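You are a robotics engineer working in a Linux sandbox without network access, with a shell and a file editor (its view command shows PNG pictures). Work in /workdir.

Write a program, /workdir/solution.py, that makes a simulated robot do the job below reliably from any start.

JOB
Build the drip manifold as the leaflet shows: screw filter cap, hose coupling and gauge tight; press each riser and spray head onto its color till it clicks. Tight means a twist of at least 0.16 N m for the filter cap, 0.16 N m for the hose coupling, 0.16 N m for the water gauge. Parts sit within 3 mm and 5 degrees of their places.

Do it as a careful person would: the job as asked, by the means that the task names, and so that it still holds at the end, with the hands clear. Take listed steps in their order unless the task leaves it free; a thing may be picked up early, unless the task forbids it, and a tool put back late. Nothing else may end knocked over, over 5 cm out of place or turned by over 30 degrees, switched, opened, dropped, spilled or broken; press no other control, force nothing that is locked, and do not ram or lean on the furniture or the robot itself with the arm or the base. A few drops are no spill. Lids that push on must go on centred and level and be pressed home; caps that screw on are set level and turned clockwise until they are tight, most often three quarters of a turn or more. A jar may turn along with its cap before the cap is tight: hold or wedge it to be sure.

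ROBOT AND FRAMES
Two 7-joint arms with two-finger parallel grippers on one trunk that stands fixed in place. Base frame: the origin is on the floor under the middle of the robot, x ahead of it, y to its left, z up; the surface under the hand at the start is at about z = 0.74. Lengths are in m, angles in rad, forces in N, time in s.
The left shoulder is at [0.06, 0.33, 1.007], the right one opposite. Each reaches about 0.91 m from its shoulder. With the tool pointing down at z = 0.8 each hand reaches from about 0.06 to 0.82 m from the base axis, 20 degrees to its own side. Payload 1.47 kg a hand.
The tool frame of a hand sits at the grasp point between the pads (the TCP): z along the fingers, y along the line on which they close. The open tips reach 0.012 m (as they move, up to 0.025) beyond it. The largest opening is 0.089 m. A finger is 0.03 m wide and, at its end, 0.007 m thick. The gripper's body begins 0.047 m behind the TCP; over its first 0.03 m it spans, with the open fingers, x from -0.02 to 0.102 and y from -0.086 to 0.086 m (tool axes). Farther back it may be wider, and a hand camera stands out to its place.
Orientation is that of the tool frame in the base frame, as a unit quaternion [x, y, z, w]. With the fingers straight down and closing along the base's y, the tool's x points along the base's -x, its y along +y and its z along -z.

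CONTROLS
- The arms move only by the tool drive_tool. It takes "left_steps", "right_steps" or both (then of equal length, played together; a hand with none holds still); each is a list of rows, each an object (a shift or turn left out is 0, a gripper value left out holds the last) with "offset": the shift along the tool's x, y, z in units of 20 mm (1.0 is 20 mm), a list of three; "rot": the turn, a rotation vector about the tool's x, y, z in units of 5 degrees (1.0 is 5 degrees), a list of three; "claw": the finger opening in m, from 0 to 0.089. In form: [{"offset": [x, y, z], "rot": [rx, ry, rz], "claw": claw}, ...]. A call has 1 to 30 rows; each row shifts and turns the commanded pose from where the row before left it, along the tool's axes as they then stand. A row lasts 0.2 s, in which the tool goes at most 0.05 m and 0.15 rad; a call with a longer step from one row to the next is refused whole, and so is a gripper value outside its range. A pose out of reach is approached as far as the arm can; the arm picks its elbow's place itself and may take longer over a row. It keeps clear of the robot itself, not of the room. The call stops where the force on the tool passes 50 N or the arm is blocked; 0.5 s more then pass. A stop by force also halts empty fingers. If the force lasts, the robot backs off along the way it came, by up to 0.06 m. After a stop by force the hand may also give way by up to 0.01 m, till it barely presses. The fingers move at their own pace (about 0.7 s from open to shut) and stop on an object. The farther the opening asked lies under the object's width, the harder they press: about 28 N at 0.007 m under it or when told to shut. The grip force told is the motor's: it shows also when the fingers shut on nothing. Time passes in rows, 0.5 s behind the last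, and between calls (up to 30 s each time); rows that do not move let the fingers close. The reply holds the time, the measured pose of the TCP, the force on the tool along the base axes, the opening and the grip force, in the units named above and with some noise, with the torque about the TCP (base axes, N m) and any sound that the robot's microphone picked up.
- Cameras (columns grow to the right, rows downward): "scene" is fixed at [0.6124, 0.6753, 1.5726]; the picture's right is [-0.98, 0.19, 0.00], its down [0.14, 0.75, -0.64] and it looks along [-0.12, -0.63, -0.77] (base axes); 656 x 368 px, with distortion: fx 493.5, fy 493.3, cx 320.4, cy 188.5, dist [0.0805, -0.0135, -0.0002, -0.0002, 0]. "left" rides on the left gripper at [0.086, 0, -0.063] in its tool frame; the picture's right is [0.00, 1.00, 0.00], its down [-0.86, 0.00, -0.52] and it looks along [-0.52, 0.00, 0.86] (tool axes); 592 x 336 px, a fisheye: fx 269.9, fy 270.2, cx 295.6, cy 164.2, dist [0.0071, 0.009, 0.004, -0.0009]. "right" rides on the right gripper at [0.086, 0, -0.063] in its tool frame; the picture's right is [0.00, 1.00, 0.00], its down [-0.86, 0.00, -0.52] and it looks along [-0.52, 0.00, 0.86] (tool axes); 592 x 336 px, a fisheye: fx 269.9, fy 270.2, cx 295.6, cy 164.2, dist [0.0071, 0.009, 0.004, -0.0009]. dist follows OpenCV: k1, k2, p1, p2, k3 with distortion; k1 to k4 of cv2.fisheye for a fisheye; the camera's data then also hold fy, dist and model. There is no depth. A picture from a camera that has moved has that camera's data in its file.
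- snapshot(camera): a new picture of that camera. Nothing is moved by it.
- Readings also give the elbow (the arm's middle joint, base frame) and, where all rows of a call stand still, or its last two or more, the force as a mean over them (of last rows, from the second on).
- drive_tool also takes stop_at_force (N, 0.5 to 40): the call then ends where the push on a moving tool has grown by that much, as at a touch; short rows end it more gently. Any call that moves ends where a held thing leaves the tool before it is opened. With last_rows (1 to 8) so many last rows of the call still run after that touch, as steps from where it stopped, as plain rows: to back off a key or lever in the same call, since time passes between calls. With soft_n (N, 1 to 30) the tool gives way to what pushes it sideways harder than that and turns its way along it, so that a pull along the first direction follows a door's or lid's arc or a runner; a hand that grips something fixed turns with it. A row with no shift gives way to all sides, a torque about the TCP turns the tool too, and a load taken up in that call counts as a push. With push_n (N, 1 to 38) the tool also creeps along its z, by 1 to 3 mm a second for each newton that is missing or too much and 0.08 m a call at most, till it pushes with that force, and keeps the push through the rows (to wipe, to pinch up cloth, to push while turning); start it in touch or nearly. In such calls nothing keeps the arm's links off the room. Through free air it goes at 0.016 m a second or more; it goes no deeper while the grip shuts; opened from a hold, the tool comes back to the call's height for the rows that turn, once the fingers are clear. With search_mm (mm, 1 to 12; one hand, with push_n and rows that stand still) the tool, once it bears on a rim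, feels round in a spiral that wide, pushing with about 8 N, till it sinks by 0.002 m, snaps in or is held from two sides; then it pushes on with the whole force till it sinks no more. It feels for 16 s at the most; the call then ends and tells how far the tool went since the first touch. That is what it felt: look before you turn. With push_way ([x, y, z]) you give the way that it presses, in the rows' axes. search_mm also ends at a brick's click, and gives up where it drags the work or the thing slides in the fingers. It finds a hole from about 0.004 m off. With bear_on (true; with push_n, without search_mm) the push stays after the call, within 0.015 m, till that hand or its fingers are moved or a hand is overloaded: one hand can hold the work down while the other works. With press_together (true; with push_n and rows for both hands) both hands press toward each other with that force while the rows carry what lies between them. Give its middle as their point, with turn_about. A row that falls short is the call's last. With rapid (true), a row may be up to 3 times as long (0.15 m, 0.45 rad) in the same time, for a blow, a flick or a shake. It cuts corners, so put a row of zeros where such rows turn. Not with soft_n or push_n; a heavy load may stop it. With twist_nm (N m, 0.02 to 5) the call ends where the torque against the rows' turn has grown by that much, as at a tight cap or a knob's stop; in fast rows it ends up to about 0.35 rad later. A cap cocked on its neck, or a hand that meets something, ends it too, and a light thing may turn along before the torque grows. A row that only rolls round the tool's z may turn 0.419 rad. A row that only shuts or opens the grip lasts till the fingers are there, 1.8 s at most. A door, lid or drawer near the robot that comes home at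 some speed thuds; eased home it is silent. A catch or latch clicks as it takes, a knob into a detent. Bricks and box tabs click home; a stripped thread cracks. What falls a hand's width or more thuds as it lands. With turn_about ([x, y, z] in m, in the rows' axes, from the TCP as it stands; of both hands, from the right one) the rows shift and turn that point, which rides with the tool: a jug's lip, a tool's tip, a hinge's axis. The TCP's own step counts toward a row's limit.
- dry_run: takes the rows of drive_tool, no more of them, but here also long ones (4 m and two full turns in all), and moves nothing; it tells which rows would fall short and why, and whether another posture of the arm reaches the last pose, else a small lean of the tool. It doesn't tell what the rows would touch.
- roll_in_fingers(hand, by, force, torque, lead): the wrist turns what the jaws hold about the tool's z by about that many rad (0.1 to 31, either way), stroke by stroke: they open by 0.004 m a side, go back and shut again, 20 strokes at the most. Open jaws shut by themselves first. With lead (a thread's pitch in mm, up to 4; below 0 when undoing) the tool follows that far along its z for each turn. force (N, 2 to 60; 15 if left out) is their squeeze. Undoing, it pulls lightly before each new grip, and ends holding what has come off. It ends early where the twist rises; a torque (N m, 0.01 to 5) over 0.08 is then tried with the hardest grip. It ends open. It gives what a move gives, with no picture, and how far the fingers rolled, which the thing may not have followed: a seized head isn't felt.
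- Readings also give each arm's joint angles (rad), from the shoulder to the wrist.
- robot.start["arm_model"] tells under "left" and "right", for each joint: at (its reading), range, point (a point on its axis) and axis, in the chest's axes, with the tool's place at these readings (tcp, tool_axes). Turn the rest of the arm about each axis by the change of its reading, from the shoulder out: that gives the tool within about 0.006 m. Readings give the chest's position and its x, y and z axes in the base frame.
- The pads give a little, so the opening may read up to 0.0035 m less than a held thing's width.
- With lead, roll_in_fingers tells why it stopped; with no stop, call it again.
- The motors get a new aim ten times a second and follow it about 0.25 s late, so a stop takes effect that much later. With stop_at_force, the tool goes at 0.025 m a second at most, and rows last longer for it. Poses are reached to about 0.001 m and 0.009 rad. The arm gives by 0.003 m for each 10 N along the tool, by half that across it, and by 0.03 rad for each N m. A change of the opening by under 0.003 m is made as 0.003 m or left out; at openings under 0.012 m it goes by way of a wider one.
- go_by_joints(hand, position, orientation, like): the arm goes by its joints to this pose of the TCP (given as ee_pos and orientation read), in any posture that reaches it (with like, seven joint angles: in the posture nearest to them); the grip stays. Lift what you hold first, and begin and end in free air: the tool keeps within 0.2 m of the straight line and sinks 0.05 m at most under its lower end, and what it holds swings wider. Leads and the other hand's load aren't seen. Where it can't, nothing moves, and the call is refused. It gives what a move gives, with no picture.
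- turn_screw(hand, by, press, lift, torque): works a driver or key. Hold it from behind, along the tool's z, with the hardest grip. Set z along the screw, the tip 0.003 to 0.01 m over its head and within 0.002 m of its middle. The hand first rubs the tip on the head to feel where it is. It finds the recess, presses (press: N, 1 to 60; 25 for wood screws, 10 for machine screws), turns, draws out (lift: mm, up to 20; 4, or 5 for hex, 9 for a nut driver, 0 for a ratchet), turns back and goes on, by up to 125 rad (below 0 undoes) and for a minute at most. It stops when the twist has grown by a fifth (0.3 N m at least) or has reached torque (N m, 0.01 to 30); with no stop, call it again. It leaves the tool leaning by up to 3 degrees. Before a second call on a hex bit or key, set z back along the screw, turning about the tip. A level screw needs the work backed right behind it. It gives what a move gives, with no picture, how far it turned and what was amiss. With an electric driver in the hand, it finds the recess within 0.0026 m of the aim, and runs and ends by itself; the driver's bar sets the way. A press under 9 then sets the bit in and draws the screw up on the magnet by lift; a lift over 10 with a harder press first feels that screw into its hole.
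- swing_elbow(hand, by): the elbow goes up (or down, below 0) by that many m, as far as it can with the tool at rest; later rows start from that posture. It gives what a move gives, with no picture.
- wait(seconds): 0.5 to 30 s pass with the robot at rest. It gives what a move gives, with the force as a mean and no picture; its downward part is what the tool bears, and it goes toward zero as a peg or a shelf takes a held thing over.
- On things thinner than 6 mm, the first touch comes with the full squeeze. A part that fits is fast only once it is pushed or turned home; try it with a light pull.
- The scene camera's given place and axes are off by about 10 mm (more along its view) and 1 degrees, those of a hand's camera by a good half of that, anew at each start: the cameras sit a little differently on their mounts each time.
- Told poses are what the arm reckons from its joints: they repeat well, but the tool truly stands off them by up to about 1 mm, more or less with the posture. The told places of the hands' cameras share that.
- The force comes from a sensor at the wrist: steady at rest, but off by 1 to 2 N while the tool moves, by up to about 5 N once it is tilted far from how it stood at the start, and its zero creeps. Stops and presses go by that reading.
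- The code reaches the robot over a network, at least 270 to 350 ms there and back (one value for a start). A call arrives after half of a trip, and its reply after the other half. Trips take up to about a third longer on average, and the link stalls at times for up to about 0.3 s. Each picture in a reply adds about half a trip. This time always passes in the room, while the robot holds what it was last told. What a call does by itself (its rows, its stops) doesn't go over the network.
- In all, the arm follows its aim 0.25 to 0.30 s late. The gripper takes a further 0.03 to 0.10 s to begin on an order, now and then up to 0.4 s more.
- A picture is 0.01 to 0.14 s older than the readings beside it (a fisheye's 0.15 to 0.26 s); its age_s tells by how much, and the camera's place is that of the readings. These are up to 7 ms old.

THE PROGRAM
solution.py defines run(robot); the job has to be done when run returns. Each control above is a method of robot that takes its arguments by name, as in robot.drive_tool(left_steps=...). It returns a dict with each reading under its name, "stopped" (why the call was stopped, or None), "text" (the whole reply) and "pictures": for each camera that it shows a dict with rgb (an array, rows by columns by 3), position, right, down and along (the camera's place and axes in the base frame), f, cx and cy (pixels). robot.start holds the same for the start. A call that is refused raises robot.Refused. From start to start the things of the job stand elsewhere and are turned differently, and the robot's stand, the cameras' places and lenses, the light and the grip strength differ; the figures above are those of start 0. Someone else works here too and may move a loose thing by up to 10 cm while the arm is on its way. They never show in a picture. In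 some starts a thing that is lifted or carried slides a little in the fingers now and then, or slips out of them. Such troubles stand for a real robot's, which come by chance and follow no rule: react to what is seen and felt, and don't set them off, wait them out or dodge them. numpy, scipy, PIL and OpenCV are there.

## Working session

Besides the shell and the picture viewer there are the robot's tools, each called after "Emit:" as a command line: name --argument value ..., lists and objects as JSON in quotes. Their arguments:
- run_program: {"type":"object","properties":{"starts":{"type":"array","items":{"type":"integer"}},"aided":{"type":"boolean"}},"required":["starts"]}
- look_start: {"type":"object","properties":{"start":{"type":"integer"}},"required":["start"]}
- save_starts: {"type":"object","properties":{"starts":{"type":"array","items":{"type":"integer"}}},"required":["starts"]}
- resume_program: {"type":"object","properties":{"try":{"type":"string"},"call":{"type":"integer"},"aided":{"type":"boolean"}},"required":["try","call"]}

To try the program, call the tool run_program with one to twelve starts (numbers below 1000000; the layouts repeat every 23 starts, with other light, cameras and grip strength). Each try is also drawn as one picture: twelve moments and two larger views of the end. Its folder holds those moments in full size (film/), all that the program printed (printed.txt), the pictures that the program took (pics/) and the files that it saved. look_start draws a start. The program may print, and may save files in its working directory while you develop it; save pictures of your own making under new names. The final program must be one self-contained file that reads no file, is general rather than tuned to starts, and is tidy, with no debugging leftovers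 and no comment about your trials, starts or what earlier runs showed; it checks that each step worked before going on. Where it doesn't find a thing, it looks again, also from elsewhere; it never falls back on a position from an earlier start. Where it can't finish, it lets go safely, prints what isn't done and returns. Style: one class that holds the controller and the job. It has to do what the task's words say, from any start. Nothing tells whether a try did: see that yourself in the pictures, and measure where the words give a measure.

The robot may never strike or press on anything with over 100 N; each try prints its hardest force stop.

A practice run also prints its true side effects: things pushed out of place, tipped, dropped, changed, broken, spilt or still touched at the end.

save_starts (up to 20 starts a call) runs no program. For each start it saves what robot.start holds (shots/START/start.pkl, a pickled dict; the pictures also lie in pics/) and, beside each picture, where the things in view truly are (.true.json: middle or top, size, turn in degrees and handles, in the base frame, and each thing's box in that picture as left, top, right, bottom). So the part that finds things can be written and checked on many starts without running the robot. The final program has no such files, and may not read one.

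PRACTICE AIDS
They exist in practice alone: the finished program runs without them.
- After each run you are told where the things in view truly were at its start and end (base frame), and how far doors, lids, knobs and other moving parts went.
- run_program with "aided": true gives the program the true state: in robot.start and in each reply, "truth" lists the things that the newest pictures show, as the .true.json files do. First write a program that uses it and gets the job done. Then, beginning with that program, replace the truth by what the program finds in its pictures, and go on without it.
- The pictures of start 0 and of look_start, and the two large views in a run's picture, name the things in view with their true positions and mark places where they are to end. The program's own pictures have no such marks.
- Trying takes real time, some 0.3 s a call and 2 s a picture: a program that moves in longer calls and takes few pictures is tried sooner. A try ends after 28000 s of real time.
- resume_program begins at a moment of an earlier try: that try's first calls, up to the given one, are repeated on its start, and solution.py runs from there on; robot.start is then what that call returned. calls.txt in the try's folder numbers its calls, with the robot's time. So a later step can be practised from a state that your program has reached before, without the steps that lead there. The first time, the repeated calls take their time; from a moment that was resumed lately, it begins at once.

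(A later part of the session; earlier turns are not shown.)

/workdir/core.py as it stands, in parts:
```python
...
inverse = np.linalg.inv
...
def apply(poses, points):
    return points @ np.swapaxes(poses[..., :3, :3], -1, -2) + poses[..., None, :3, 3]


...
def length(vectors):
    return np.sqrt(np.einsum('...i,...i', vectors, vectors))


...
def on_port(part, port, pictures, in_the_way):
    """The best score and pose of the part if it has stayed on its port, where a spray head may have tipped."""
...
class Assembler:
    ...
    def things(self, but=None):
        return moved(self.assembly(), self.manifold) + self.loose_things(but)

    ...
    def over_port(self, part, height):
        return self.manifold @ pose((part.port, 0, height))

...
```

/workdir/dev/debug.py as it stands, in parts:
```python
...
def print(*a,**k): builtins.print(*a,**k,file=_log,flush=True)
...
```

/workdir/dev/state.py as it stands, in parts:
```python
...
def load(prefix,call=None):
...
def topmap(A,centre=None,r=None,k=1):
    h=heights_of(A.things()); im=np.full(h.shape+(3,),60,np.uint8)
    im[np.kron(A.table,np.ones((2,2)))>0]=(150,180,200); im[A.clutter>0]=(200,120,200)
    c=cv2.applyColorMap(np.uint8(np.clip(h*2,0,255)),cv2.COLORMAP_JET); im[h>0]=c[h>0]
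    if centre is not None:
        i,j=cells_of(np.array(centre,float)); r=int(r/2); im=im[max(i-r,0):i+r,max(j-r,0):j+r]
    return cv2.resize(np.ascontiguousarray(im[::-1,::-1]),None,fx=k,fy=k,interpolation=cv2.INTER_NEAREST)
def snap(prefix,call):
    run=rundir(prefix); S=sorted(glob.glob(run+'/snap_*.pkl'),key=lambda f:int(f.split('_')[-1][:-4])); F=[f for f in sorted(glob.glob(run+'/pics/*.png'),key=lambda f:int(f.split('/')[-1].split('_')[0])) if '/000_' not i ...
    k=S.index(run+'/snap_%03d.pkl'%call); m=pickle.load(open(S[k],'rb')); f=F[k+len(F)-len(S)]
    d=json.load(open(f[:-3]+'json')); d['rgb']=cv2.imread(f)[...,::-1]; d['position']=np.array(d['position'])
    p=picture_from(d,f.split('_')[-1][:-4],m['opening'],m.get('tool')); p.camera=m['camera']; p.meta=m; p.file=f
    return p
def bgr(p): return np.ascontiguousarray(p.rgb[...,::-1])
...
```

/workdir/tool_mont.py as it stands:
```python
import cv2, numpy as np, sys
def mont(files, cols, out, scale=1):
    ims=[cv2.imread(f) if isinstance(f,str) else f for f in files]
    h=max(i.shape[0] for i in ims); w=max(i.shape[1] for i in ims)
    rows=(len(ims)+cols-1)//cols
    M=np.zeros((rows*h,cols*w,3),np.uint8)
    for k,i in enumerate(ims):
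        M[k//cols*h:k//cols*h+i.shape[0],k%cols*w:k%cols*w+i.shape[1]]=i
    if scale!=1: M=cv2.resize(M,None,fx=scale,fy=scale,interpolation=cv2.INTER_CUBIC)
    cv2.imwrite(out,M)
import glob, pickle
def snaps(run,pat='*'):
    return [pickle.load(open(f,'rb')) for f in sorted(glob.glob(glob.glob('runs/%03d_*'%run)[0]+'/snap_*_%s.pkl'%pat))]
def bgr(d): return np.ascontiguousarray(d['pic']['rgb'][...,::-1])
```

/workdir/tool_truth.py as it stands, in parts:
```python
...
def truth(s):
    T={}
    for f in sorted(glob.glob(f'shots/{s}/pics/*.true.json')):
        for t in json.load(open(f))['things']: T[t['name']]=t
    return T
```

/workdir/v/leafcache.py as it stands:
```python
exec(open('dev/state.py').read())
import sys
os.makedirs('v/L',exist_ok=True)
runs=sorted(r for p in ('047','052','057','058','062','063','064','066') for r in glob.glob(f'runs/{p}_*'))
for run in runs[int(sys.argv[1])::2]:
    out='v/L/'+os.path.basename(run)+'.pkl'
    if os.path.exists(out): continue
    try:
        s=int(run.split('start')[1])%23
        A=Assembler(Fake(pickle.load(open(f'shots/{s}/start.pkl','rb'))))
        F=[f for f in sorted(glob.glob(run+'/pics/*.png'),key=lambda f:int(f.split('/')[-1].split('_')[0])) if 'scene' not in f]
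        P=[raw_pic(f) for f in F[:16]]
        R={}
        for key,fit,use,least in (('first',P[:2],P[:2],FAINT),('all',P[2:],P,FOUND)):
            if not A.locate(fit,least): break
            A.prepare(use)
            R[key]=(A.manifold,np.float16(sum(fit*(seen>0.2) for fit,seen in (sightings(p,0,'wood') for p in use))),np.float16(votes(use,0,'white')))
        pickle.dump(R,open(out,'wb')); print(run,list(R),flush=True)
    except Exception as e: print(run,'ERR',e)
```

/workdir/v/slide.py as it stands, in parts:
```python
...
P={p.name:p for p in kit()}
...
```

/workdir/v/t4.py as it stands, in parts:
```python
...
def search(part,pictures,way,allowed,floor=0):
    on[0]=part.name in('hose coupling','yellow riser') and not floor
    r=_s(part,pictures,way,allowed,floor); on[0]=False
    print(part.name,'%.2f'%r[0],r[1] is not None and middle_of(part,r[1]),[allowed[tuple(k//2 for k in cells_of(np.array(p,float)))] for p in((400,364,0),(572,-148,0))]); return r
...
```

```bash
cd /workdir; pkill -f leafcache; rm -f v/L/*; sed -i 's/R\[key\]=(A.manifold,/R[key+"_mounts"]=A.mounts; R[key]=(A.manifold,/' v/leafcache.py; sed -i "s/for p in ('047','052','057','058','062','063','064','066')/for p in ('052','057','058','062','063','066')/" v/leafcache.py; (OMP_NUM_THREADS=1 nohup ./py v/leafcache.py 0 > v/lc0.txt 2>&1 &) ; (OMP_NUM_THREADS=1 nohup ./py v/leafcache.py 1 > v/lc1.txt 2>&1 &) ; sed -n '/== red spray head loose call 914/,/== red spray head loose call 938/p' runs/066_start0/log.txt | cut -c1-210; grep "search red spray" runs/066_start0/log.txt | head -3; cat tool_truth.py
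```

```text
== red spray head loose call 914 t 1743.5 cpu 261
   pick left width 16.6 11 slant 85 direct True clutter True z [-0.07 -0.05 -1.  ] [ 1.1   0.24 -0.25  2.16  0.21  0.77  1.24]
915 l 1  t 1749.2 [851.  234.9 221.8] F [-0.3 -0.1 -0.6] T [ 0.03 -0.1   0.  ] w 27.5 q 0.625 
917 l 22  t 1754.8 [365.3 -41.4  92.2] F [ 0.3  0.2 -0.5] T [-0.03  0.03  0.01] w 27.5 q [ 0.38  0.27  0.48  2.16 -0.06  0.76  1.44] 
918 snapshot left TRUE man [680. -13.] -136.0 TRUE part [367. -39.   8.] 33.0 90
      confirm 0.86 [366.61 -38.19   8.3 ] moved [-0.2   1.47 -0.  ] axis [0.82 0.57 0.  ] 0.998
919 l 6 {'stop_at_force': 5} t 1758.0 [364.7 -40.   52.2] F [ 0.   0.3 -0.6] T [-0.04  0.    0.02] w 27.5 q 1.536 
920 snapshot left TRUE man [680. -13.] -136.0 TRUE part [367. -39.   8.] 33.0 90
      confirm 0.91 [366.33 -38.24   8.3 ] moved [-0.27 -0.05 -0.  ] axis [0.82 0.57 0.  ] 1.0
921 l 4 {'stop_at_force': 5} t 1760.1 [363.6 -40.8  44.8] F [-0.3  0.8  2.7] T [-0.11 -0.06  0.03] w 27.5 q 1.552 ["stopped in row 2 (left hand): the force on the tool changed by as much as was asked; the comma
922 l 4  t 1761.7 [364.  -39.8  94.9] F [ 0.1  0.3 -0.7] T [-0.05  0.02  0.01] w 27.5 q 1.497 
Setback: the fingers met something beside the red spray head.
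== red spray head loose call 922 t 1761.7 cpu 262
   pick left width 16.6 11 slant 85 direct True clutter True z [-0.07 -0.05 -1.  ] [ 0.33  0.26  0.53  2.18 -0.07  0.75  1.5 ]
923 l 2  t 1763.2 [364.1 -39.8  92.6] F [ 0.1  0.2 -0.5] T [-0.03  0.01  0.02] w 27.5 q 1.504 
924 snapshot left TRUE man [680. -13.] -136.0 TRUE part [367. -39.   8.] 33.0 90
      confirm 0.89 [366.32 -38.06   8.3 ] moved [-0.01  0.18 -0.  ] axis [0.83 0.56 0.  ] 1.0
925 l 6 {'stop_at_force': 5} t 1766.4 [364.5 -39.5  52.7] F [ 0.2  0.4 -0.6] T [-0.06  0.02  0.02] w 27.5 q 1.525 
926 snapshot left TRUE man [680. -13.] -136.0 TRUE part [367. -39.   8.] 33.0 90
      confirm 0.90 [366.73 -38.03   8.3 ] moved [ 0.41  0.03 -0.  ] axis [0.83 0.56 0.  ] 1.0
927 l 4 {'stop_at_force': 5} t 1768.5 [364.8 -39.2  44.4] F [ 0.1  0.2 -0.4] T [-0.02  0.01  0.  ] w 27.5 q 1.532 ["stopped in row 2 (left hand): the force on the tool changed by as much as was asked; the comma
928 l 4  t 1770.2 [364.5 -39.9  94.1] F [ 0.2  0.3 -0.6] T [-0.04  0.02  0.01] w 27.5 q 1.485 
Setback: the fingers met something beside the red spray head.
== red spray head loose call 928 t 1770.2 cpu 262
   pick right width 16.6 11 slant 85 direct True clutter True z [-0.07 -0.05 -1.  ] [ 0.91  0.11 -0.15  2.32  0.04  0.8   0.13]
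930 l 20  t 1775.6 [291.4 478.2 332.4] F [ 0.   0.2 -0.5] T [-0.02 -0.01  0.02] w 27.5 q [-0.05 -0.76 -0.34  2.33 -0.23  1.54 -1.87] 
932 r 15  t 1779.8 [364.6 -39.5  92.9] F [-0.2  1.4 -0.1] T [-0.2  -0.02  0.  ] w 22.7 q [ 0.2   0.12  0.56  2.32 -0.07  0.8   0.21] 
933 r 1  t 1781.1 [364.7 -40.   92.9] F [-0.4  1.3 -0.3] T [-0.19 -0.04  0.  ] w 28.0 q 0.211 
934 snapshot right TRUE man [680. -13.] -136.0 TRUE part [367. -39.   8.] 33.0 90
      confirm 0.89 [366.28 -39.32   8.3 ] moved [-0.45 -1.29 -0.  ] axis [0.82 0.57 0.  ] 1.0
935 r 6 {'stop_at_force': 5} t 1784.3 [363.4 -40.5  52.1] F [-0.3  1.4 -0.1] T [-0.21 -0.04  0.01] w 28.0 q 0.265 
936 snapshot right TRUE man [680. -13.] -136.0 TRUE part [367. -39.   8.] 33.0 90
      confirm 0.90 [366.13 -39.15   8.3 ] moved [-0.15  0.17 -0.  ] axis [0.82 0.57 0.  ] 1.0
937 r 4 {'stop_at_force': 5} t 1786.4 [363.6 -41.2  44.7] F [-0.6  1.   1.2] T [-0.24 -0.06 -0.01] w 28.0 q 0.281 ["stopped in row 2 (right hand): the force on the tool changed by as much as was asked; the comm
938 r 4  t 1788.0 [363.6 -41.1  94.7] F [-0.3  1.5 -0.2] T [-0.23 -0.03  0.  ] w 28.0 q 0.19 
Setback: the fingers met something beside the red spray head.
== red spray head loose call 938 t 1788.0 cpu 263
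      search red spray head 0.67 (array([366.81, -39.66,   8.3 ]), array([0.86, 0.52, 0.  ]))
import json, glob, numpy as np
def truth(s):
    T={}
    for f in sorted(glob.glob(f'shots/{s}/pics/*.true.json')):
        for t in json.load(open(f))['things']: T[t['name']]=t
    return T
```

```bash
cd /workdir; cat > v/t5.py <<'E'
exec(open('dev/state.py').read())
A=load('066_start0',914); p=snap('066_start0',918)
a=topmap(A,(480,0,0),330,1); 
im=np.hstack([bgr(p),cv2.resize(a,(336,336),interpolation=cv2.INTER_NEAREST)])
cv2.imwrite('v/a.png',im)
T=truth(0)
for k,t in T.items(): print(k,t['centre'],t['yaw'],end='; ')
E
./py v/t5.py
```

```text
drip manifold [0.683, -0.013, 0.78] -135.0; filter screen [0.607, 0.037, 0.763] 178.0; filter cap [0.767, 0.223, 0.754] -107.0; hose coupling [0.682, 0.242, 0.753] 143.0; water gauge [0.503, 0.082, 0.759] 14.0; red riser [0.509, -0.045, 0.748] -133.0; red spray head [0.367, -0.039, 0.748] 33.0; yellow riser [0.498, -0.231, 0.787] -141.0; yellow spray head [0.591, 0.138, 0.748] -113.0; green riser [0.396, -0.105, 0.795] -141.0; green spray head [0.327, -0.08, 0.748] 26.0; blue riser [0.464, -0.189, 0.802] -141.0; blue spray head [0.543, -0.319, 0.748] -50.0; riser block [0.447, -0.168, 0.749] -141.0; gauge block [0.654, 0.152, 0.748] -135.0; manifold leaflet [0.787, -0.13, 0.873] -135.0; 
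```

View /workdir/v/a.png

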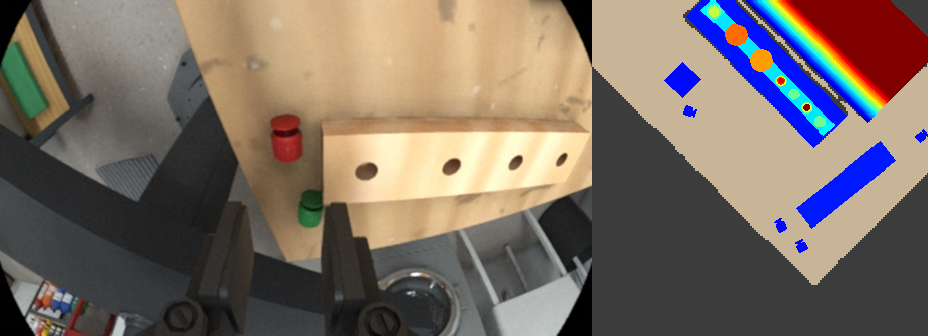

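```bash
cd /workdir; cat > v/t6.py <<'E'
import glob,numpy as np,collections
C=collections.Counter()
for f in sorted(glob.glob('runs/066_*/falls.txt')):
    for l in open(f):
        d=eval(l); C[d['leg'],d['done']]+=1
        if not d['done'] or d['setbacks']>3: print(f.split('/')[1][4:],d['name'],'leg',d['leg'],d['at'],'call',d['call'],d.get('end'),d['done'],d['setbacks'])
print(C)
E
python3 v/t6.py; cat v/slips.py | head -30
```

```text
start0 yellow riser leg 1 [97.0, -75.0, 98.0] call 591 [98.0, -75.0, 41.0, 0] False 16
start0 blue riser leg 1 [152.0, 1.0, 161.0] call 831 [145.0, -1.0, 159.0, 17] False 6
start1 blue spray head leg 1 [168.0, -73.0, 67.0] call 970 [162.0, -94.0, 11.0, 0] True 14
start15 yellow riser leg 0 [285.0, 20.0, 77.0] call 637 None False 4
start15 green riser leg 1 [115.0, -13.0, 139.0] call 687 None False 4
start15 blue riser leg 1 [169.0, -45.0, 112.0] call 861 [214.0, -42.0, 8.0, 92] True 4
start16 filter cap leg 1 [-86.0, 1.0, 124.0] call 116 [-86.0, -0.0, 92.0, 0] False 6
start16 water gauge leg 1 [-15.0, 1.0, 118.0] call 400 [-1656.0, -793.0, -719.0, 90] False 11
start16 yellow riser leg 1 [77.0, -124.0, 118.0] call 702 None False 4
start2 yellow spray head leg 1 [78.0, -28.0, 186.0] call 989 [227.0, -482.0, -592.0, 90] False 20
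start2 green spray head leg 1 [86.0, -76.0, 142.0] call 1233 [-1.0, -57.0, 8.0, 90] False 6
start2 blue spray head leg 1 [207.0, -76.0, 153.0] call 1483 None False 4
start5 red riser leg 0 [326.0, 105.0, 38.0] call 404 None False 4
start5 yellow riser leg 1 [86.0, -39.0, 115.0] call 514 None False 4
start9 filter cap leg 1 [-85.0, 1.0, 123.0] call 133 [-85.0, 1.0, 92.0, 0] False 17
start9 red riser leg 1 [55.0, -71.0, 94.0] call 603 None False 4
start9 green riser leg 1 [114.0, 1.0, 138.0] call 851 None False 4
start9 blue riser leg 1 [161.0, -24.0, 131.0] call 934 [211.0, 29.0, 8.0, 92] True 10
start9 blue spray head leg 1 [148.0, -5.0, 202.0] call 1245 None False 4
Counter({(1, True): 46, (0, True): 19, (1, False): 14, (0, False): 2})
import sys,glob,json,numpy as np
run=glob.glob('/workdir/runs/'+sys.argv[1]+'*')[0]; a,b=float(sys.argv[2]),float(sys.argv[3])
calls=[l.split() for l in open(run+'/calls.txt')]
pics=sorted([f for f in glob.glob(run+'/pics/*.json') if '/000_' not in f],key=lambda f:int(f.split('/')[-1].split('_')[0]))
k=0; out=[]
for c in calls:
    if c[3]=='snapshot':
        d=json.load(open(pics[k])); 
        if a<=float(c[1])<=b: print(c[0],'t'+c[1],pics[k].split('/')[-1][:-5],(1000*np.array(d['position'])-(0,0,740)).round().astype(int),np.round(d['along'],1))
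        k+=1
```

```bash
cd /workdir; sed -n '/DROP filter cap/,/Giving up filter cap/p' runs/066_start16/log.txt | grep -E "Setback|== |search|confirm|stroke|pick|TRUE part" | awk '!/snapshot/ || NR%3==0' | cut -c1-170 | head -44; echo; sed -n '/DROP filter cap/,/Giving up filter cap/p' runs/066_start9/log.txt | grep -E "Setback|== |search|confirm|stroke|pick" | cut -c1-170 | head -40
```

```text
Setback: DROP filter cap.
== filter cap lost call 118 t 233.5 cpu 54
122 snapshot left TRUE man [705. 112.] -86.0 TRUE part [698. 196.  92.] 92.0 0
      search filter cap 0.32 (array([491.39,  -6.61,  21.5 ]), array([-0.02, -1.  ,  0.  ]))
      search filter cap 0.32 (array([676.01, 221.21,  39.5 ]), array([-0.91, -0.41,  0.  ]))
125 snapshot left TRUE man [705. 112.] -86.0 TRUE part [698. 196.  92.] 92.0 0
      search filter cap 0.32 (array([491.39,  -6.61,  21.5 ]), array([-0.02, -1.  ,  0.  ]))
      search filter cap 0.00 None
128 snapshot left TRUE man [705. 112.] -86.0 TRUE part [698. 196.  92.] 92.0 0
      search filter cap 0.33 (array([491.4, -95.3,  21.5]), array([ 0.01, -1.  ,  0.  ]))
      search filter cap 0.00 None
131 snapshot left TRUE man [705. 112.] -86.0 TRUE part [698. 196.  92.] 92.0 0
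      search filter cap 0.30 (array([490.45, 107.38,  21.5 ]), array([1.  , 0.04, 0.  ]))
      search filter cap 0.00 None
134 snapshot left TRUE man [705. 112.] -86.0 TRUE part [698. 196.  92.] 92.0 0
      search filter cap 0.30 (array([486.5 , 584.74,  21.5 ]), array([ 0.97, -0.25,  0.  ]))
      search filter cap 0.29 (array([694.8 , -33.21,  39.5 ]), array([1.  , 0.09, 0.  ]))
137 snapshot left TRUE man [705. 112.] -86.0 TRUE part [698. 196.  92.] 92.0 0
      search filter cap 0.35 (array([492.25, 593.05,  21.5 ]), array([0.01, 1.  , 0.  ]))
      search filter cap 0.29 (array([694.8 , -33.21,  39.5 ]), array([1.  , 0.09, 0.  ]))
140 snapshot left TRUE man [705. 112.] -86.0 TRUE part [698. 196.  92.] 92.0 0
      search filter cap 0.31 (array([489.49, 590.33,  21.5 ]), array([ 0.98, -0.19,  0.  ]))
      search filter cap 0.29 (array([694.8 , -33.21,  39.5 ]), array([1.  , 0.09, 0.  ]))
145 snapshot right TRUE man [705. 112.] -86.0 TRUE part [698. 196.  92.] 92.0 0
      search filter cap 0.33 (array([ 878.53, -261.4 ,   21.5 ]), array([ 0.02, -1.  ,  0.  ]))
      search filter cap 0.37 (array([ 769.09, -158.96,   39.5 ]), array([ 1.  , -0.09,  0.  ]))
148 snapshot right TRUE man [705. 112.] -86.0 TRUE part [698. 196.  92.] 92.0 0
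      search filter cap 0.31 (array([489.49, 590.33,  21.5 ]), array([ 0.98, -0.19,  0.  ]))
      search filter cap 0.29 (array([694.8 , -33.21,  39.5 ]), array([1.  , 0.09, 0.  ]))
      search filter cap 0.31 (array([489.49, 590.33,  21.5 ]), array([ 0.98, -0.19,  0.  ]))
      search filter cap 0.29 (array([694.8 , -33.21,  39.5 ]), array([1.  , 0.09, 0.  ]))
      search filter cap 0.40 (array([488.47, 270.93,  21.5 ]), array([ 0., -1.,  0.]))
      search filter cap 0.36 (array([688.02, 284.82,  39.5 ]), array([-0.99, -0.15,  0.  ]))
      search filter cap 0.40 (array([488.47, 270.93,  21.5 ]), array([ 0., -1.,  0.]))
      search filter cap 0.17 (array([681.03, 282.75,  39.5 ]), array([ 0.21, -0.98,  0.  ]))
      search filter cap 0.36 (array([488.84, 260.35,  21.5 ]), array([ 0.03, -1.  ,  0.  ]))
      search filter cap 0.14 (array([680.89, 283.43,  39.5 ]), array([ 0.22, -0.97,  0.  ]))
      search filter cap 0.38 (array([487.94, 636.01,  21.5 ]), array([-0.97,  0.25,  0.  ]))
      search filter cap 0.14 (array([680.89, 283.43,  39.5 ]), array([ 0.22, -0.97,  0.  ]))
      search filter cap 0.36 (array([489.56, 696.46,  21.5 ]), array([ 0.97, -0.22,  0.  ]))
      search filter cap 0.15 (array([677.09, 240.11,  39.5 ]), array([-1.  ,  0.01,  0.  ]))
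      search filter cap 0.36 (array([489.56, 696.46,  21.5 ]), array([ 0.97, -0.22,  0.  ]))
      search filter cap 0.20 (array([677.07, 240.59,  39.5 ]), array([-1.  , -0.03,  0.  ]))
      search filter cap 0.37 (array([ 657.65, -258.67,   21.5 ]), array([-1.  ,  0.01,  0.  ]))

Setback: DROP filter cap.
== filter cap lost call 135 t 254.1 cpu 38
      search filter cap 0.52 (array([670.34,  61.55,  21.5 ]), array([ 0.92, -0.38,  0.  ]))
      search filter cap 0.50 (array([677.36,  65.5 ,  39.5 ]), array([-0.94,  0.34,  0.  ]))
      search filter cap 0.36 (array([491.74, 424.77,  21.5 ]), array([ 0.92, -0.4 ,  0.  ]))
      search filter cap 0.00 None
      search filter cap 0.50 (array([654.53, 531.24,  14.  ]), array([0., 0., 1.]))
      search filter cap 0.00 None
      search filter cap 0.50 (array([654.53, 531.24,  14.  ]), array([0., 0., 1.]))
      search filter cap 0.00 None
      search filter cap 0.50 (array([654.53, 531.24,  14.  ]), array([0., 0., 1.]))
      search filter cap 0.00 None
      search filter cap 0.50 (array([654.53, 531.24,  14.  ]), array([0., 0., 1.]))
      search filter cap 0.00 None
      search filter cap 0.37 (array([481.27, 611.08,  14.  ]), array([0., 0., 1.]))
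      search filter cap 0.00 None
      search filter cap 0.37 (array([481.27, 611.08,  14.  ]), array([0., 0., 1.]))
      search filter cap 0.00 None
      search filter cap 0.31 (array([491.12, 465.96,  21.5 ]), array([ 0.01, -1.  ,  0.  ]))
      search filter cap 0.39 (array([ 698.48, -182.86,   39.5 ]), array([1.  , 0.05, 0.  ]))
      search filter cap 0.31 (array([491.12, 465.96,  21.5 ]), array([ 0.01, -1.  ,  0.  ]))
      search filter cap 0.39 (array([ 698.48, -182.86,   39.5 ]), array([1.  , 0.05, 0.  ]))
      search filter cap 0.62 (array([765.32,  97.06,  14.  ]), array([0., 0., 1.]))
== filter cap loose call 185 t 370.4 cpu 52
Setback: there is no room to grasp the filter cap.
== filter cap lost call 185 t 370.4 cpu 68
      search filter cap 0.49 (array([660.43, 528.64,  21.5 ]), array([0.59, 0.81, 0.  ]))
      search filter cap 0.51 (array([670.45,  68.57,  32.  ]), array([0., 0., 1.]))
      search filter cap 0.49 (array([660.43, 528.64,  21.5 ]), array([0.59, 0.81, 0.  ]))
      search filter cap 0.49 (array([674.07,  75.16,  39.5 ]), array([-0.49, -0.87,  0.  ]))
      search filter cap 0.49 (array([660.43, 528.64,  21.5 ]), array([0.59, 0.81, 0.  ]))
      search filter cap 0.00 None
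      search filter cap 0.49 (array([660.43, 528.64,  21.5 ]), array([0.59, 0.81, 0.  ]))
      search filter cap 0.00 None
      search filter cap 0.51 (array([ 490.73, -189.52,   21.5 ]), array([0.02, 1.  , 0.  ]))
      search filter cap 0.00 None
      search filter cap 0.51 (array([ 490.73, -189.52,   21.5 ]), array([0.02, 1.  , 0.  ]))
      search filter cap 0.00 None
      search filter cap 0.45 (array([ 829.93, -360.3 ,   21.5 ]), array([-0.09,  1.  ,  0.  ]))
      search filter cap 0.00 None
```

```bash
cd /workdir; cat > v/onport.py <<'E'
exec(open('dev/state.py').read())
import re,collections
R=collections.defaultdict(list)
for run in sorted(glob.glob('runs/066_*')):
    pre=os.path.basename(run); L=open(run+'/log.txt').read().split('\n')
    for i,l in enumerate(L):
        m=re.match(r'== (.*) lost call (\d+)',l)
        if not m or not L[i-1].startswith('Setback: DROP'): continue
        A=load(pre,int(m[2])); part=A.P[m[1]]; P=[]; sc=[]; true=None
        for l2 in L[i+1:]:
            if l2.startswith('==') or len(P)>2: break
            if ' snapshot ' in l2:
                p=snap(pre,int(l2.split()[0])); P.append(p)
                t=re.search(r'TRUE part \[(.*)\] (\S+) (\d+)',l2)
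                if t: true=np.r_[apply(inverse(A.over_port(part,0)),np.array([t[1].split()],float))[0],int(t[3])]
                sc.append(on_port(part,A.over_port(part,0),P,A.things(part))[0])
        on=true is not None and length(true[:2])<12 and true[2]>60
        R[part.name.split()[-1]].append((on,np.round(sc,2).tolist(),pre[4:],m[2],true.round().tolist() if on else None))
for k,v in R.items():
    print(k,'neg max',sorted(max(e[1] or [0]) for e in v if not e[0])[-4:])
    for e in v:
        if e[0]: print('    ',e[1:])
E
OMP_NUM_THREADS=1 ./py v/onport.py;  cat v/lc0.txt v/lc1.txt | wc -l
```

```text
screen neg max [0.04, 0.05, 0.05, 0.08]
cap neg max [0.0, 0.0, 0.0, 0.0]
     ([0.0, 0.0, 0.0], 'start16', '118', [-1.0, -0.0, 92.0, 0.0])
     ([0.0, 0.0, 0.0], 'start9', '135', [0.0, 1.0, 92.0, 0.0])
gauge neg max [0.19, 0.35, 0.36, 0.38]
riser neg max [0.43, 0.46, 0.46, 0.55]
head neg max [0.28, 0.34, 0.37, 0.41]
coupling neg max [0.01, 0.01, 0.01, 0.02]
12
```

```bash
cd /workdir; cat > v/ep.py <<'E'
import sys,re
run,name=sys.argv[1:3]; n=int(sys.argv[3]) if len(sys.argv)>3 else 40
L=open(f'runs/{run}/log.txt').read().split('\n'); i=[k for k,l in enumerate(L) if l.startswith('Setback: DROP '+name)][0]
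last=None; out=[]; best=None
for l in L[i-3:]:
    if l.startswith('== ') and name not in l: break
    if ' snapshot ' in l:
        t=re.search(r'TRUE part (.*)',l); t=t and t[1]
        if t and t!=last: out.append(l.split()[0]+' TRUE '+t); last=t
    elif 'search '+name in l:
        s=float(l.split(name)[1].split()[0])
        if best is None or s>best[0]: best=(s,re.sub(r'array|\s+',' ',l).strip()[:110])
    elif re.search(r'Setback|^== |pick|place|confirm|stopped|Trying',l):
        if best: out.append('   '+best[1]); best=None
        out.append(re.sub(r'\s+',' ',l)[:150])
print('\n'.join(out[:n]))
E
python3 v/ep.py 066_start16 "water gauge" 48
```

```text
Setback: DROP water gauge.
== water gauge lost call 402 t 814.3 cpu 126
406 TRUE [-222. 1696. -719.] -66.0 90
   search water gauge 0.58 ( ([780.88, -52.4 , 18.95]),  ([0., 0., 1.]))
== water gauge loose call 460 t 956.3 cpu 175
 pick right width 42 11 slant -20 direct True clutter True z [ 0.34 0. -0.94] [ 0.18 1.04 0.44 0.97 -0.63 0.91 -2.47]
 confirm 0.42 [785.09 -49.7 15.81] moved [ 4.21 2.69 -3.14] axis [ 0.77 -0.07 0.63] 0.629
   search water gauge 0.43 ( ([784.92, -48.87, 15.81]),  ([ 0.76, -0.14, 0.63]))
Setback: the water gauge is not where it was.
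== water gauge lost call 466 t 971.8 cpu 178
   search water gauge 0.68 ( ([677.72, 247.25, 39. ]),  ([-0.81, 0.59, 0. ]))
== water gauge loose call 469 t 979.5 cpu 181
 pick left width 42 7 slant -75 direct False clutter True z [ 0.49 0.24 -0.84] [-0.05 0.34 0.22 2.07 -1.07 0.44 0.36]
 confirm 0.18 [676.37 243.95 33.81] moved [-1.35 -3.3 -5.19] axis [ 0.1 -0.77 0.63] -0.537
   search water gauge 0.76 ( ([741.07, 207.84, 15.81]),  ([-0.26, 0.73, 0.63]))
Setback: the water gauge is not where it was.
== water gauge loose call 475 t 1004.4 cpu 192
 pick left width 42 7 slant 15 direct False clutter True z [ 0.01 -0.71 -0.71] [-0.16 1.01 0.15 1.02 0.69 1.25 2.51]
 confirm 0.10 [740.93 206.7 21. ] moved [-0.15 -1.14 5.19] axis [-0.73 -0.68 0. ] -0.309
   search water gauge 0.61 ( ([779.41, -19.87, 18.95]),  ([0., 0., 1.]))
Setback: the water gauge is not where it was.
== water gauge loose call 479 t 1018.7 cpu 197
 pick right width 42 11 slant -20 direct True clutter True z [ 0.34 -0. -0.94] [ 0.36 1.09 0.19 0.83 -0.39 0.94 -2.52]
 confirm 0.30 [777.33 -19.84 18.95] moved [-2.08 0.03 -0. ] axis [0. 0. 1.] 1.0
   search water gauge 0.45 ( ([802.02, -46.33, 15.81]),  ([-0.26, -0.73, 0.63]))
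Setback: the water gauge is not where it was.
== water gauge lost call 485 t 1038.0 cpu 200
   search water gauge 0.72 ( ([677.31, 238.71, 39. ]),  ([-0.71, 0.7 , 0. ]))
== water gauge loose call 491 t 1050.3 cpu 205
== water gauge lost call 499 t 1095.2 cpu 229
   search water gauge 0.60 ( ([738.39, 185.34, 15.81]),  ([ 0.56, -0.54, 0.63]))
== water gauge loose call 502 t 1101.3 cpu 231
 pick left width 42 10 slant 60 direct False clutter True z [ 0.13 -0.08 -0.99] [ 0.45 0.9 -0.41 1.14 0.44 1.04 -0.55]
 confirm 0.05 [736.15 184.68 21. ] moved [-2.24 -0.65 5.19] axis [-1. 0.08 0. ] -0.604
   search water gauge 0.48 ( ([718.64, 239.97, 39. ]),  ([ 0.02, -1. , 0. ]))
Setback: the water gauge is not where it was.
== water gauge lost call 506 t 1113.7 cpu 237
   search water gauge 0.49 ( ([486.02, 334.19, 21. ]),  ([1. , 0.01, 0. ]))
Setback: the water gauge is nowhere to be seen.
== water gauge lost call 535 t 1193.0 cpu 278
   search water gauge 0.65 ( ([679.7 , 184.11, 39. ]),  ([-0.9 , -0.44, 0. ]))
== water gauge loose call 540 t 1212.5 cpu 281
 pick left width 42 7 slant 75 direct False clutter True z [ 0.38 -0.18 -0.91] [-0.46 0.53 0.71 1.98 -0.54 0.38 -2.07]
 confirm 0.16 [680.92 182.09 39. ] moved [ 1.22 -2.02 0. ] axis [ 0.69 -0.73 0. ] -0.296
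   search water gauge 0.62 ( ([763.64, 159.11, 18.95]),  ([0., 0., 1.]))
Setback: the water gauge is not where it was.
== water gauge loose call 544 t 1235.4 cpu 294
 pick left width 42 7 slant 15 direct False clutter True z [ 0.13 -0.22 -0.97] [-0.12 0.99 0.57 1.05 -0.31 1.02 -0.73]
```

```bash
cd /workdir; for a in "066_start15:yellow riser" "066_start15:green riser" "066_start16:yellow riser" "066_start5:red riser" "066_start5:yellow riser" "066_start9:red riser" "066_start9:green riser" "066_start9:blue spray head" "066_start2:green spray head" "066_start2:blue spray head"; do echo "##### $a"; python3 v/ep.py ${a%%:*} "${a##*:}" 14 | grep -v "== " | cut -c1-130; done
```

```text
##### 066_start15:yellow riser
Setback: DROP yellow riser.
642 r 8 t 1299.4 [493.8 -19.7 111.3] F [-0.4 1. -0.7] T [-0.12 -0.07 0. ] w 0.0 q -0.068 ['stopped in row 5 (right hand): the held
Setback: the right hand did not arrive (stopped in row 5 (right hand): the held thing left the tool; the commanded pose is now the
645 TRUE [533. -81.  41.] -79.0 0
   search yellow riser 0.47 ( ([531.96, -82.26, 47.5 ]),  ([0., 0., 1.]))
Setback: the yellow riser is nowhere to be seen.
##### 066_start15:green riser
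Setback: DROP green riser.
695 TRUE [550.  46.  55.] -98.0 46
   search green riser 0.53 ( ([545.47, 50.59, 26.28]),  ([ 0.5 , 0.86, -0.05]))
Setback: the green riser is nowhere to be seen.
   search green riser 0.47 ( ([590.42, 55.03, 25.2 ]),  ([-0.9 , -0.43, 0. ]))
Setback: the green riser is nowhere to be seen.
   search green riser 0.36 ( ([522.56, 13.11, 20.03]),  ([-0.08, -0.93, -0.35]))
Setback: the green riser is nowhere to be seen.
##### 066_start16:yellow riser
Setback: DROP yellow riser.
710 TRUE [ 983.   14. -732.] 86.0 93
   search yellow riser 0.44 ( ([700.74, 33.79, 25.2 ]),  ([1. , 0.02, 0. ]))
Setback: the yellow riser is nowhere to be seen.
   search yellow riser 0.46 ( ([699.03, 36.22, 21.19]),  ([ 0.89, 0.05, -0.45]))
Setback: the yellow riser is nowhere to be seen.
   search yellow riser 0.43 ( ([697.96, 36.05, 25.2 ]),  ([0.99, 0.15, 0. ]))
Setback: the yellow riser is nowhere to be seen.
##### 066_start5:red riser
Setback: DROP red riser.
410 TRUE [ 268.   99. -732.] 60.0 95
   search red riser 0.47 ( ([610.08, 100.05, 25.2 ]),  ([0.42, 0.91, 0. ]))
Setback: there is no room to empty the right hand.
   search red riser 0.49 ( ([570.26, 74.63, 23.13]),  ([-0.41, 0.66, -0.63]))
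Setback: the red riser is nowhere to be seen.
   search red riser 0.42 ( ([572.71, 76.82, 23.13]),  ([-0.31, 0.71, -0.63]))
Setback: the red riser is nowhere to be seen.
##### 066_start5:yellow riser
Setback: DROP yellow riser.
522 TRUE [598.  51.  58.] -96.0 0
   search yellow riser 0.44 ( ([617.25, 72.91, 21.19]),  ([ 0.67, 0.6 , -0.45]))
Setback: there is no room to empty the right hand.
   search yellow riser 0.35 ( ([619.68, 76.28, 21.19]),  ([ 0.71, 0.54, -0.45]))
Setback: the yellow riser is nowhere to be seen.
   search yellow riser 0.40 ( ([619.91, 65.71, 21.19]),  ([ 0.89, 0.05, -0.45]))
Setback: the yellow riser is nowhere to be seen.
##### 066_start9:red riser
Setback: DROP red riser.
611 TRUE [ 310. -229. -732.] 64.0 95
   search red riser 0.48 ( ([673.86, -53.8 , 25.2 ]),  ([ 1. , -0.05, 0. ]))
Setback: the red riser is nowhere to be seen.
   search red riser 0.41 ( ([677.02, -53.27, 26.73]),  ([ 0.99, -0.05, -0.1 ]))
Setback: the red riser is nowhere to be seen.
   search red riser 0.41 ( ([663.73, -59.31, 58. ]),  ([0., 0., 1.]))
Setback: the red riser is nowhere to be seen.
##### 066_start9:green riser
Setback: DROP green riser.
Setback: the right hand did not arrive (None).
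Trying another viewpoint: the right hand did not arrive (None).
861 TRUE [ 702. -119.  176.] -134.0 10
864 TRUE [ 696. -116.  175.] -44.0 10
867 TRUE [691. -14. 179.] -136.0 21
870 TRUE [ 573. -113.  178.] -46.0 20
873 TRUE [ 739. -337.  180.] -137.0 21
876 TRUE [ 659. -344.  178.] -31.0 20
881 TRUE [ 291. -496.  280.] -75.0 31
   search green riser 0.42 ( ([ 662.43, -138.59, 20.03]),  ([-0.2 , -0.92, -0.35]))
Setback: the green riser is nowhere to be seen.
##### 066_start9:blue spray head
Setback: DROP blue spray head.
1254 TRUE [ 741.   68. -732.] -118.0 94
   search blue spray head 0.58 ( ([ 664.04, -160.82, 28.4 ]),  ([0., 0., 1.]))
Setback: the blue spray head is nowhere to be seen.
   search blue spray head 0.54 ( ([ 660.79, -150.98, 26.3 ]),  ([ 1. , -0.05, 0. ]))
Setback: the blue spray head is nowhere to be seen.
   search blue spray head 0.58 ( ([ 657.76, -159.1 , 28.4 ]),  ([0., 0., 1.]))
Setback: the blue spray head is nowhere to be seen.
##### 066_start2:green spray head
Setback: DROP green spray head.
1239 TRUE [514. 117.   8.] 36.0 90
   search green spray head 0.64 ( ([515.32, 116.87, 8.3 ]),  ([-0.59, 0.81, 0. ]))
1247 r 9 {'stop_at_force': 3} t 2576.7 [508.1 119.2 39.9] F [1.3 0.4 0.6] T [-0.11 0.17 -0.02] w 0.0 q [ 0.34 0.76 0.63 1.75 -1.27
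1255 TRUE [515. 113.   8.] 34.0 90
   search green spray head 0.69 ( ([515.47, 112.5 , 8.3 ]),  ([-0.55, 0.84, 0. ]))
1262 r 9 {'stop_at_force': 3} t 2621.0 [509.4 115.1 39.7] F [1.3 0.8 0.7] T [-0.11 0.22 -0.03] w 0.0 q [ 0.41 0.72 0.52 1.76 -1.21
1270 TRUE [512. 108.   8.] -153.0 90
   search green spray head 0.69 ( ([513.02, 108.09, 8.3 ]),  ([-0.46, 0.89, 0. ]))
##### 066_start2:blue spray head
Setback: DROP blue spray head.
1489 TRUE [ 732. -298. -732.] 40.0 94
   search blue spray head 0.54 ( ([613.61, -48.47, 10.4 ]),  ([0., 0., 1.]))
Setback: the blue spray head is nowhere to be seen.
   search blue spray head 0.50 ( ([526.83, -25.84, 26.3 ]),  ([0.12, 0.99, 0. ]))
Setback: the blue spray head is nowhere to be seen.
   search blue spray head 0.52 ( ([526.92, -42.5 , 28.4 ]),  ([0., 0., 1.]))
Setback: the blue spray head is nowhere to be seen.
```

```bash
cd /workdir; sed -n '/DROP yellow riser/,/== yellow riser loose call 639/p' runs/066_start0/log.txt | grep -vE "refit" | sed -E 's/ +/ /g; s/T \[[^]]*\]//; s/TRUE man \[[^]]*\] [-0-9.]+//' | cut -c1-150 | head -48
```

```text
Setback: DROP yellow riser.
== yellow riser lost call 593 t 1170.6 cpu 150
594 r 4 t 1172.2 [559.1 -27.4 180.2] F [-0.1 0.1 0.3]  w 0.0 q 1.475 
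596 r 8 t 1175.1 [553.7 -25.6 229.9] F [0. 0.4 0.1]  w 0.0 q 0.855 
597 snapshot right  TRUE part [558. -27. 41.] -127.0 0
 search yellow riser 0.62 (array([560.44, -28.2 , 47.5 ]), array([0., 0., 1.]))
== yellow riser loose call 597 t 1175.1 cpu 151
 pick right width 12.5 11 slant 0 direct True clutter True z [ 0. -0. -1.] [ 0.79 0.49 -0.3 1.67 0.16 1.01 0.96]
599 r 4 t 1179.2 [560.5 -28.7 137.2] F [-0.2 0.8 0.5]  w 0.0 q 0.967 
600 r 1 t 1180.6 [560.5 -28.7 137.4] F [-0.1 0.7 0.5]  w 22.7 q 0.967 
601 snapshot right  TRUE part [558. -27. 41.] -127.0 0
 confirm 0.64 [561.74 -29.49 47.5 ] moved [ 1.3 -1.29 -0. ] axis [0. 0. 1.] 1.0
602 r 6 {'stop_at_force': 5} t 1183.7 [561.3 -28.6 95.8] F [0. 0.4 0.6]  w 22.7 q 0.955 
603 snapshot right  TRUE part [558. -27. 41.] -127.0 0
 confirm 0.63 [564.68 -31.01 47.5 ] moved [ 2.94 -1.52 -0. ] axis [0. 0. 1.] 1.0
604 r 4 {'stop_at_force': 5} t 1186.1 [564.1 -30.3 71.7] F [-0.2 0.5 0.5]  w 22.7 q 0.934 
605 r 1 t 1187.5 [564.1 -30.3 72. ] F [-0.3 0.3 0.8]  w 12.7 q 0.934 
606 snapshot right  TRUE part [559. -27. 41.] -127.0 0
607 r 3 t 1189.4 [564.1 -29.9 102.2] F [-0.3 0.4 0.4]  w 12.7 q 0.946 
== yellow riser held call 607 t 1189.4 cpu 152
609 r 5 t 1192.2 [625.2 -67.1 151.3] F [-0.2 0.5 0.3]  w 12.7 q 1.094 
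610 snapshot right  TRUE part [620. -62. 119.] -143.0 0
 hold [0.55 0.49 0.57 0.26] [ 0. -0.55 0. ] -0.0 true-old [-7.87 -0.17 7.54] tilt 0 0
611 r 4 {'stop_at_force': 4} t 1194.7 [624. -66.5 134.1] F [0.1 0.6 0.9]  w 12.7 q 1.091 ["stopped in row 4 (right hand): the force on the tool change
612 r 2 t 1195.9 [624.4 -66.7 154.1] F [-0.2 0.2 0.5]  w 12.7 q 1.098 
613 snapshot right  TRUE part [620. -62. 123.] -143.0 0
 hold [0.55 0.53 0.59 0.21] [0. 0. 0.] -0.0 true-old [-7.14 0.51 6.84] tilt 0 0
614 r 5 {'stop_at_force': 4} t 1198.6 [624.7 -66.4 133.8] F [0. 0.3 1.3]  w 12.7 q 1.093 ["stopped in row 5 (right hand): the force on the tool change
615 r 3 t 1200.0 [624.8 -66.6 153.7] F [-0.3 0.4 0.3]  w 12.7 q 1.1 
616 snapshot right  TRUE part [620. -62. 122.] -143.0 0
 hold [0.55 0.54 0.58 0.25] [ 0. -0.09 0. ] -0.0 true-old [-7.27 0.62 7.24] tilt 0 0
617 r 4 {'stop_at_force': 4} t 1202.6 [622.6 -66.2 133.9] F [0. 0. 1.3]  w 12.7 q 1.096 ["stopped in row 4 (right hand): the force on the tool changed
618 r 2 t 1203.8 [622.2 -66.7 154.1] F [-0.2 0.3 0.3]  w 12.7 q 1.103 
619 snapshot right  TRUE part [618. -61. 123.] -143.0 0
 hold [0.56 0.53 0.58 0.2 ] [ 0. -0.08 0. ] -0.0 true-old [-7.69 -0.27 6.64] tilt 0 0
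620 r 4 {'stop_at_force': 4} t 1206.5 [624.5 -65.5 133.8] F [-0.4 0.4 0.9]  w 12.7 q 1.094 ["stopped in row 4 (right hand): the force on the tool chan
621 r 3 t 1207.9 [624.6 -65.6 153.6] F [-0.5 0.6 0.1]  w 12.7 q 1.101 
622 snapshot right  TRUE part [620. -61. 122.] -143.0 0
 hold [0.56 0.54 0.58 0.21] [0. 0.04 0. ] -0.0 true-old [-7.24 0.98 7.32] tilt 0 0
623 r 4 {'stop_at_force': 4} t 1210.6 [623.8 -67.5 133.9] F [-0.4 0.2 0.8]  w 12.7 q 1.094 ["stopped in row 4 (right hand): the force on the tool chan
624 r 3 t 1212.0 [623.9 -67.8 153.5] F [-0.2 0.3 0.3]  w 12.7 q 1.1 
625 snapshot right  TRUE part [619. -63. 122.] -143.0 0
 hold [0.53 0.56 0.58 0.25] [0. 0. 0.] -0.0 true-old [-7.52 0.85 7.06] tilt 0 0
626 r 4 {'stop_at_force': 4} t 1214.7 [623.2 -65.2 133.7] F [-0.4 0.3 0.7]  w 12.7 q 1.1 ["stopped in row 4 (right hand): the force on the tool change
627 r 3 t 1216.1 [623.5 -65. 153.4] F [-0.2 0.7 -0.2]  w 12.7 q 1.107 
628 snapshot right  TRUE part [619. -60. 122.] -143.0 0
 hold [0.55 0.54 0.58 0.19] [0. 0.07 0. ] -0.0 true-old [-7.1 0.34 6.89] tilt 0 0
629 r 4 {'stop_at_force': 4} t 1218.7 [625.1 -68.1 133.6] F [-0.3 0.4 0.9]  w 12.7 q 1.096 ["stopped in row 4 (right hand): the force on the tool chan
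```

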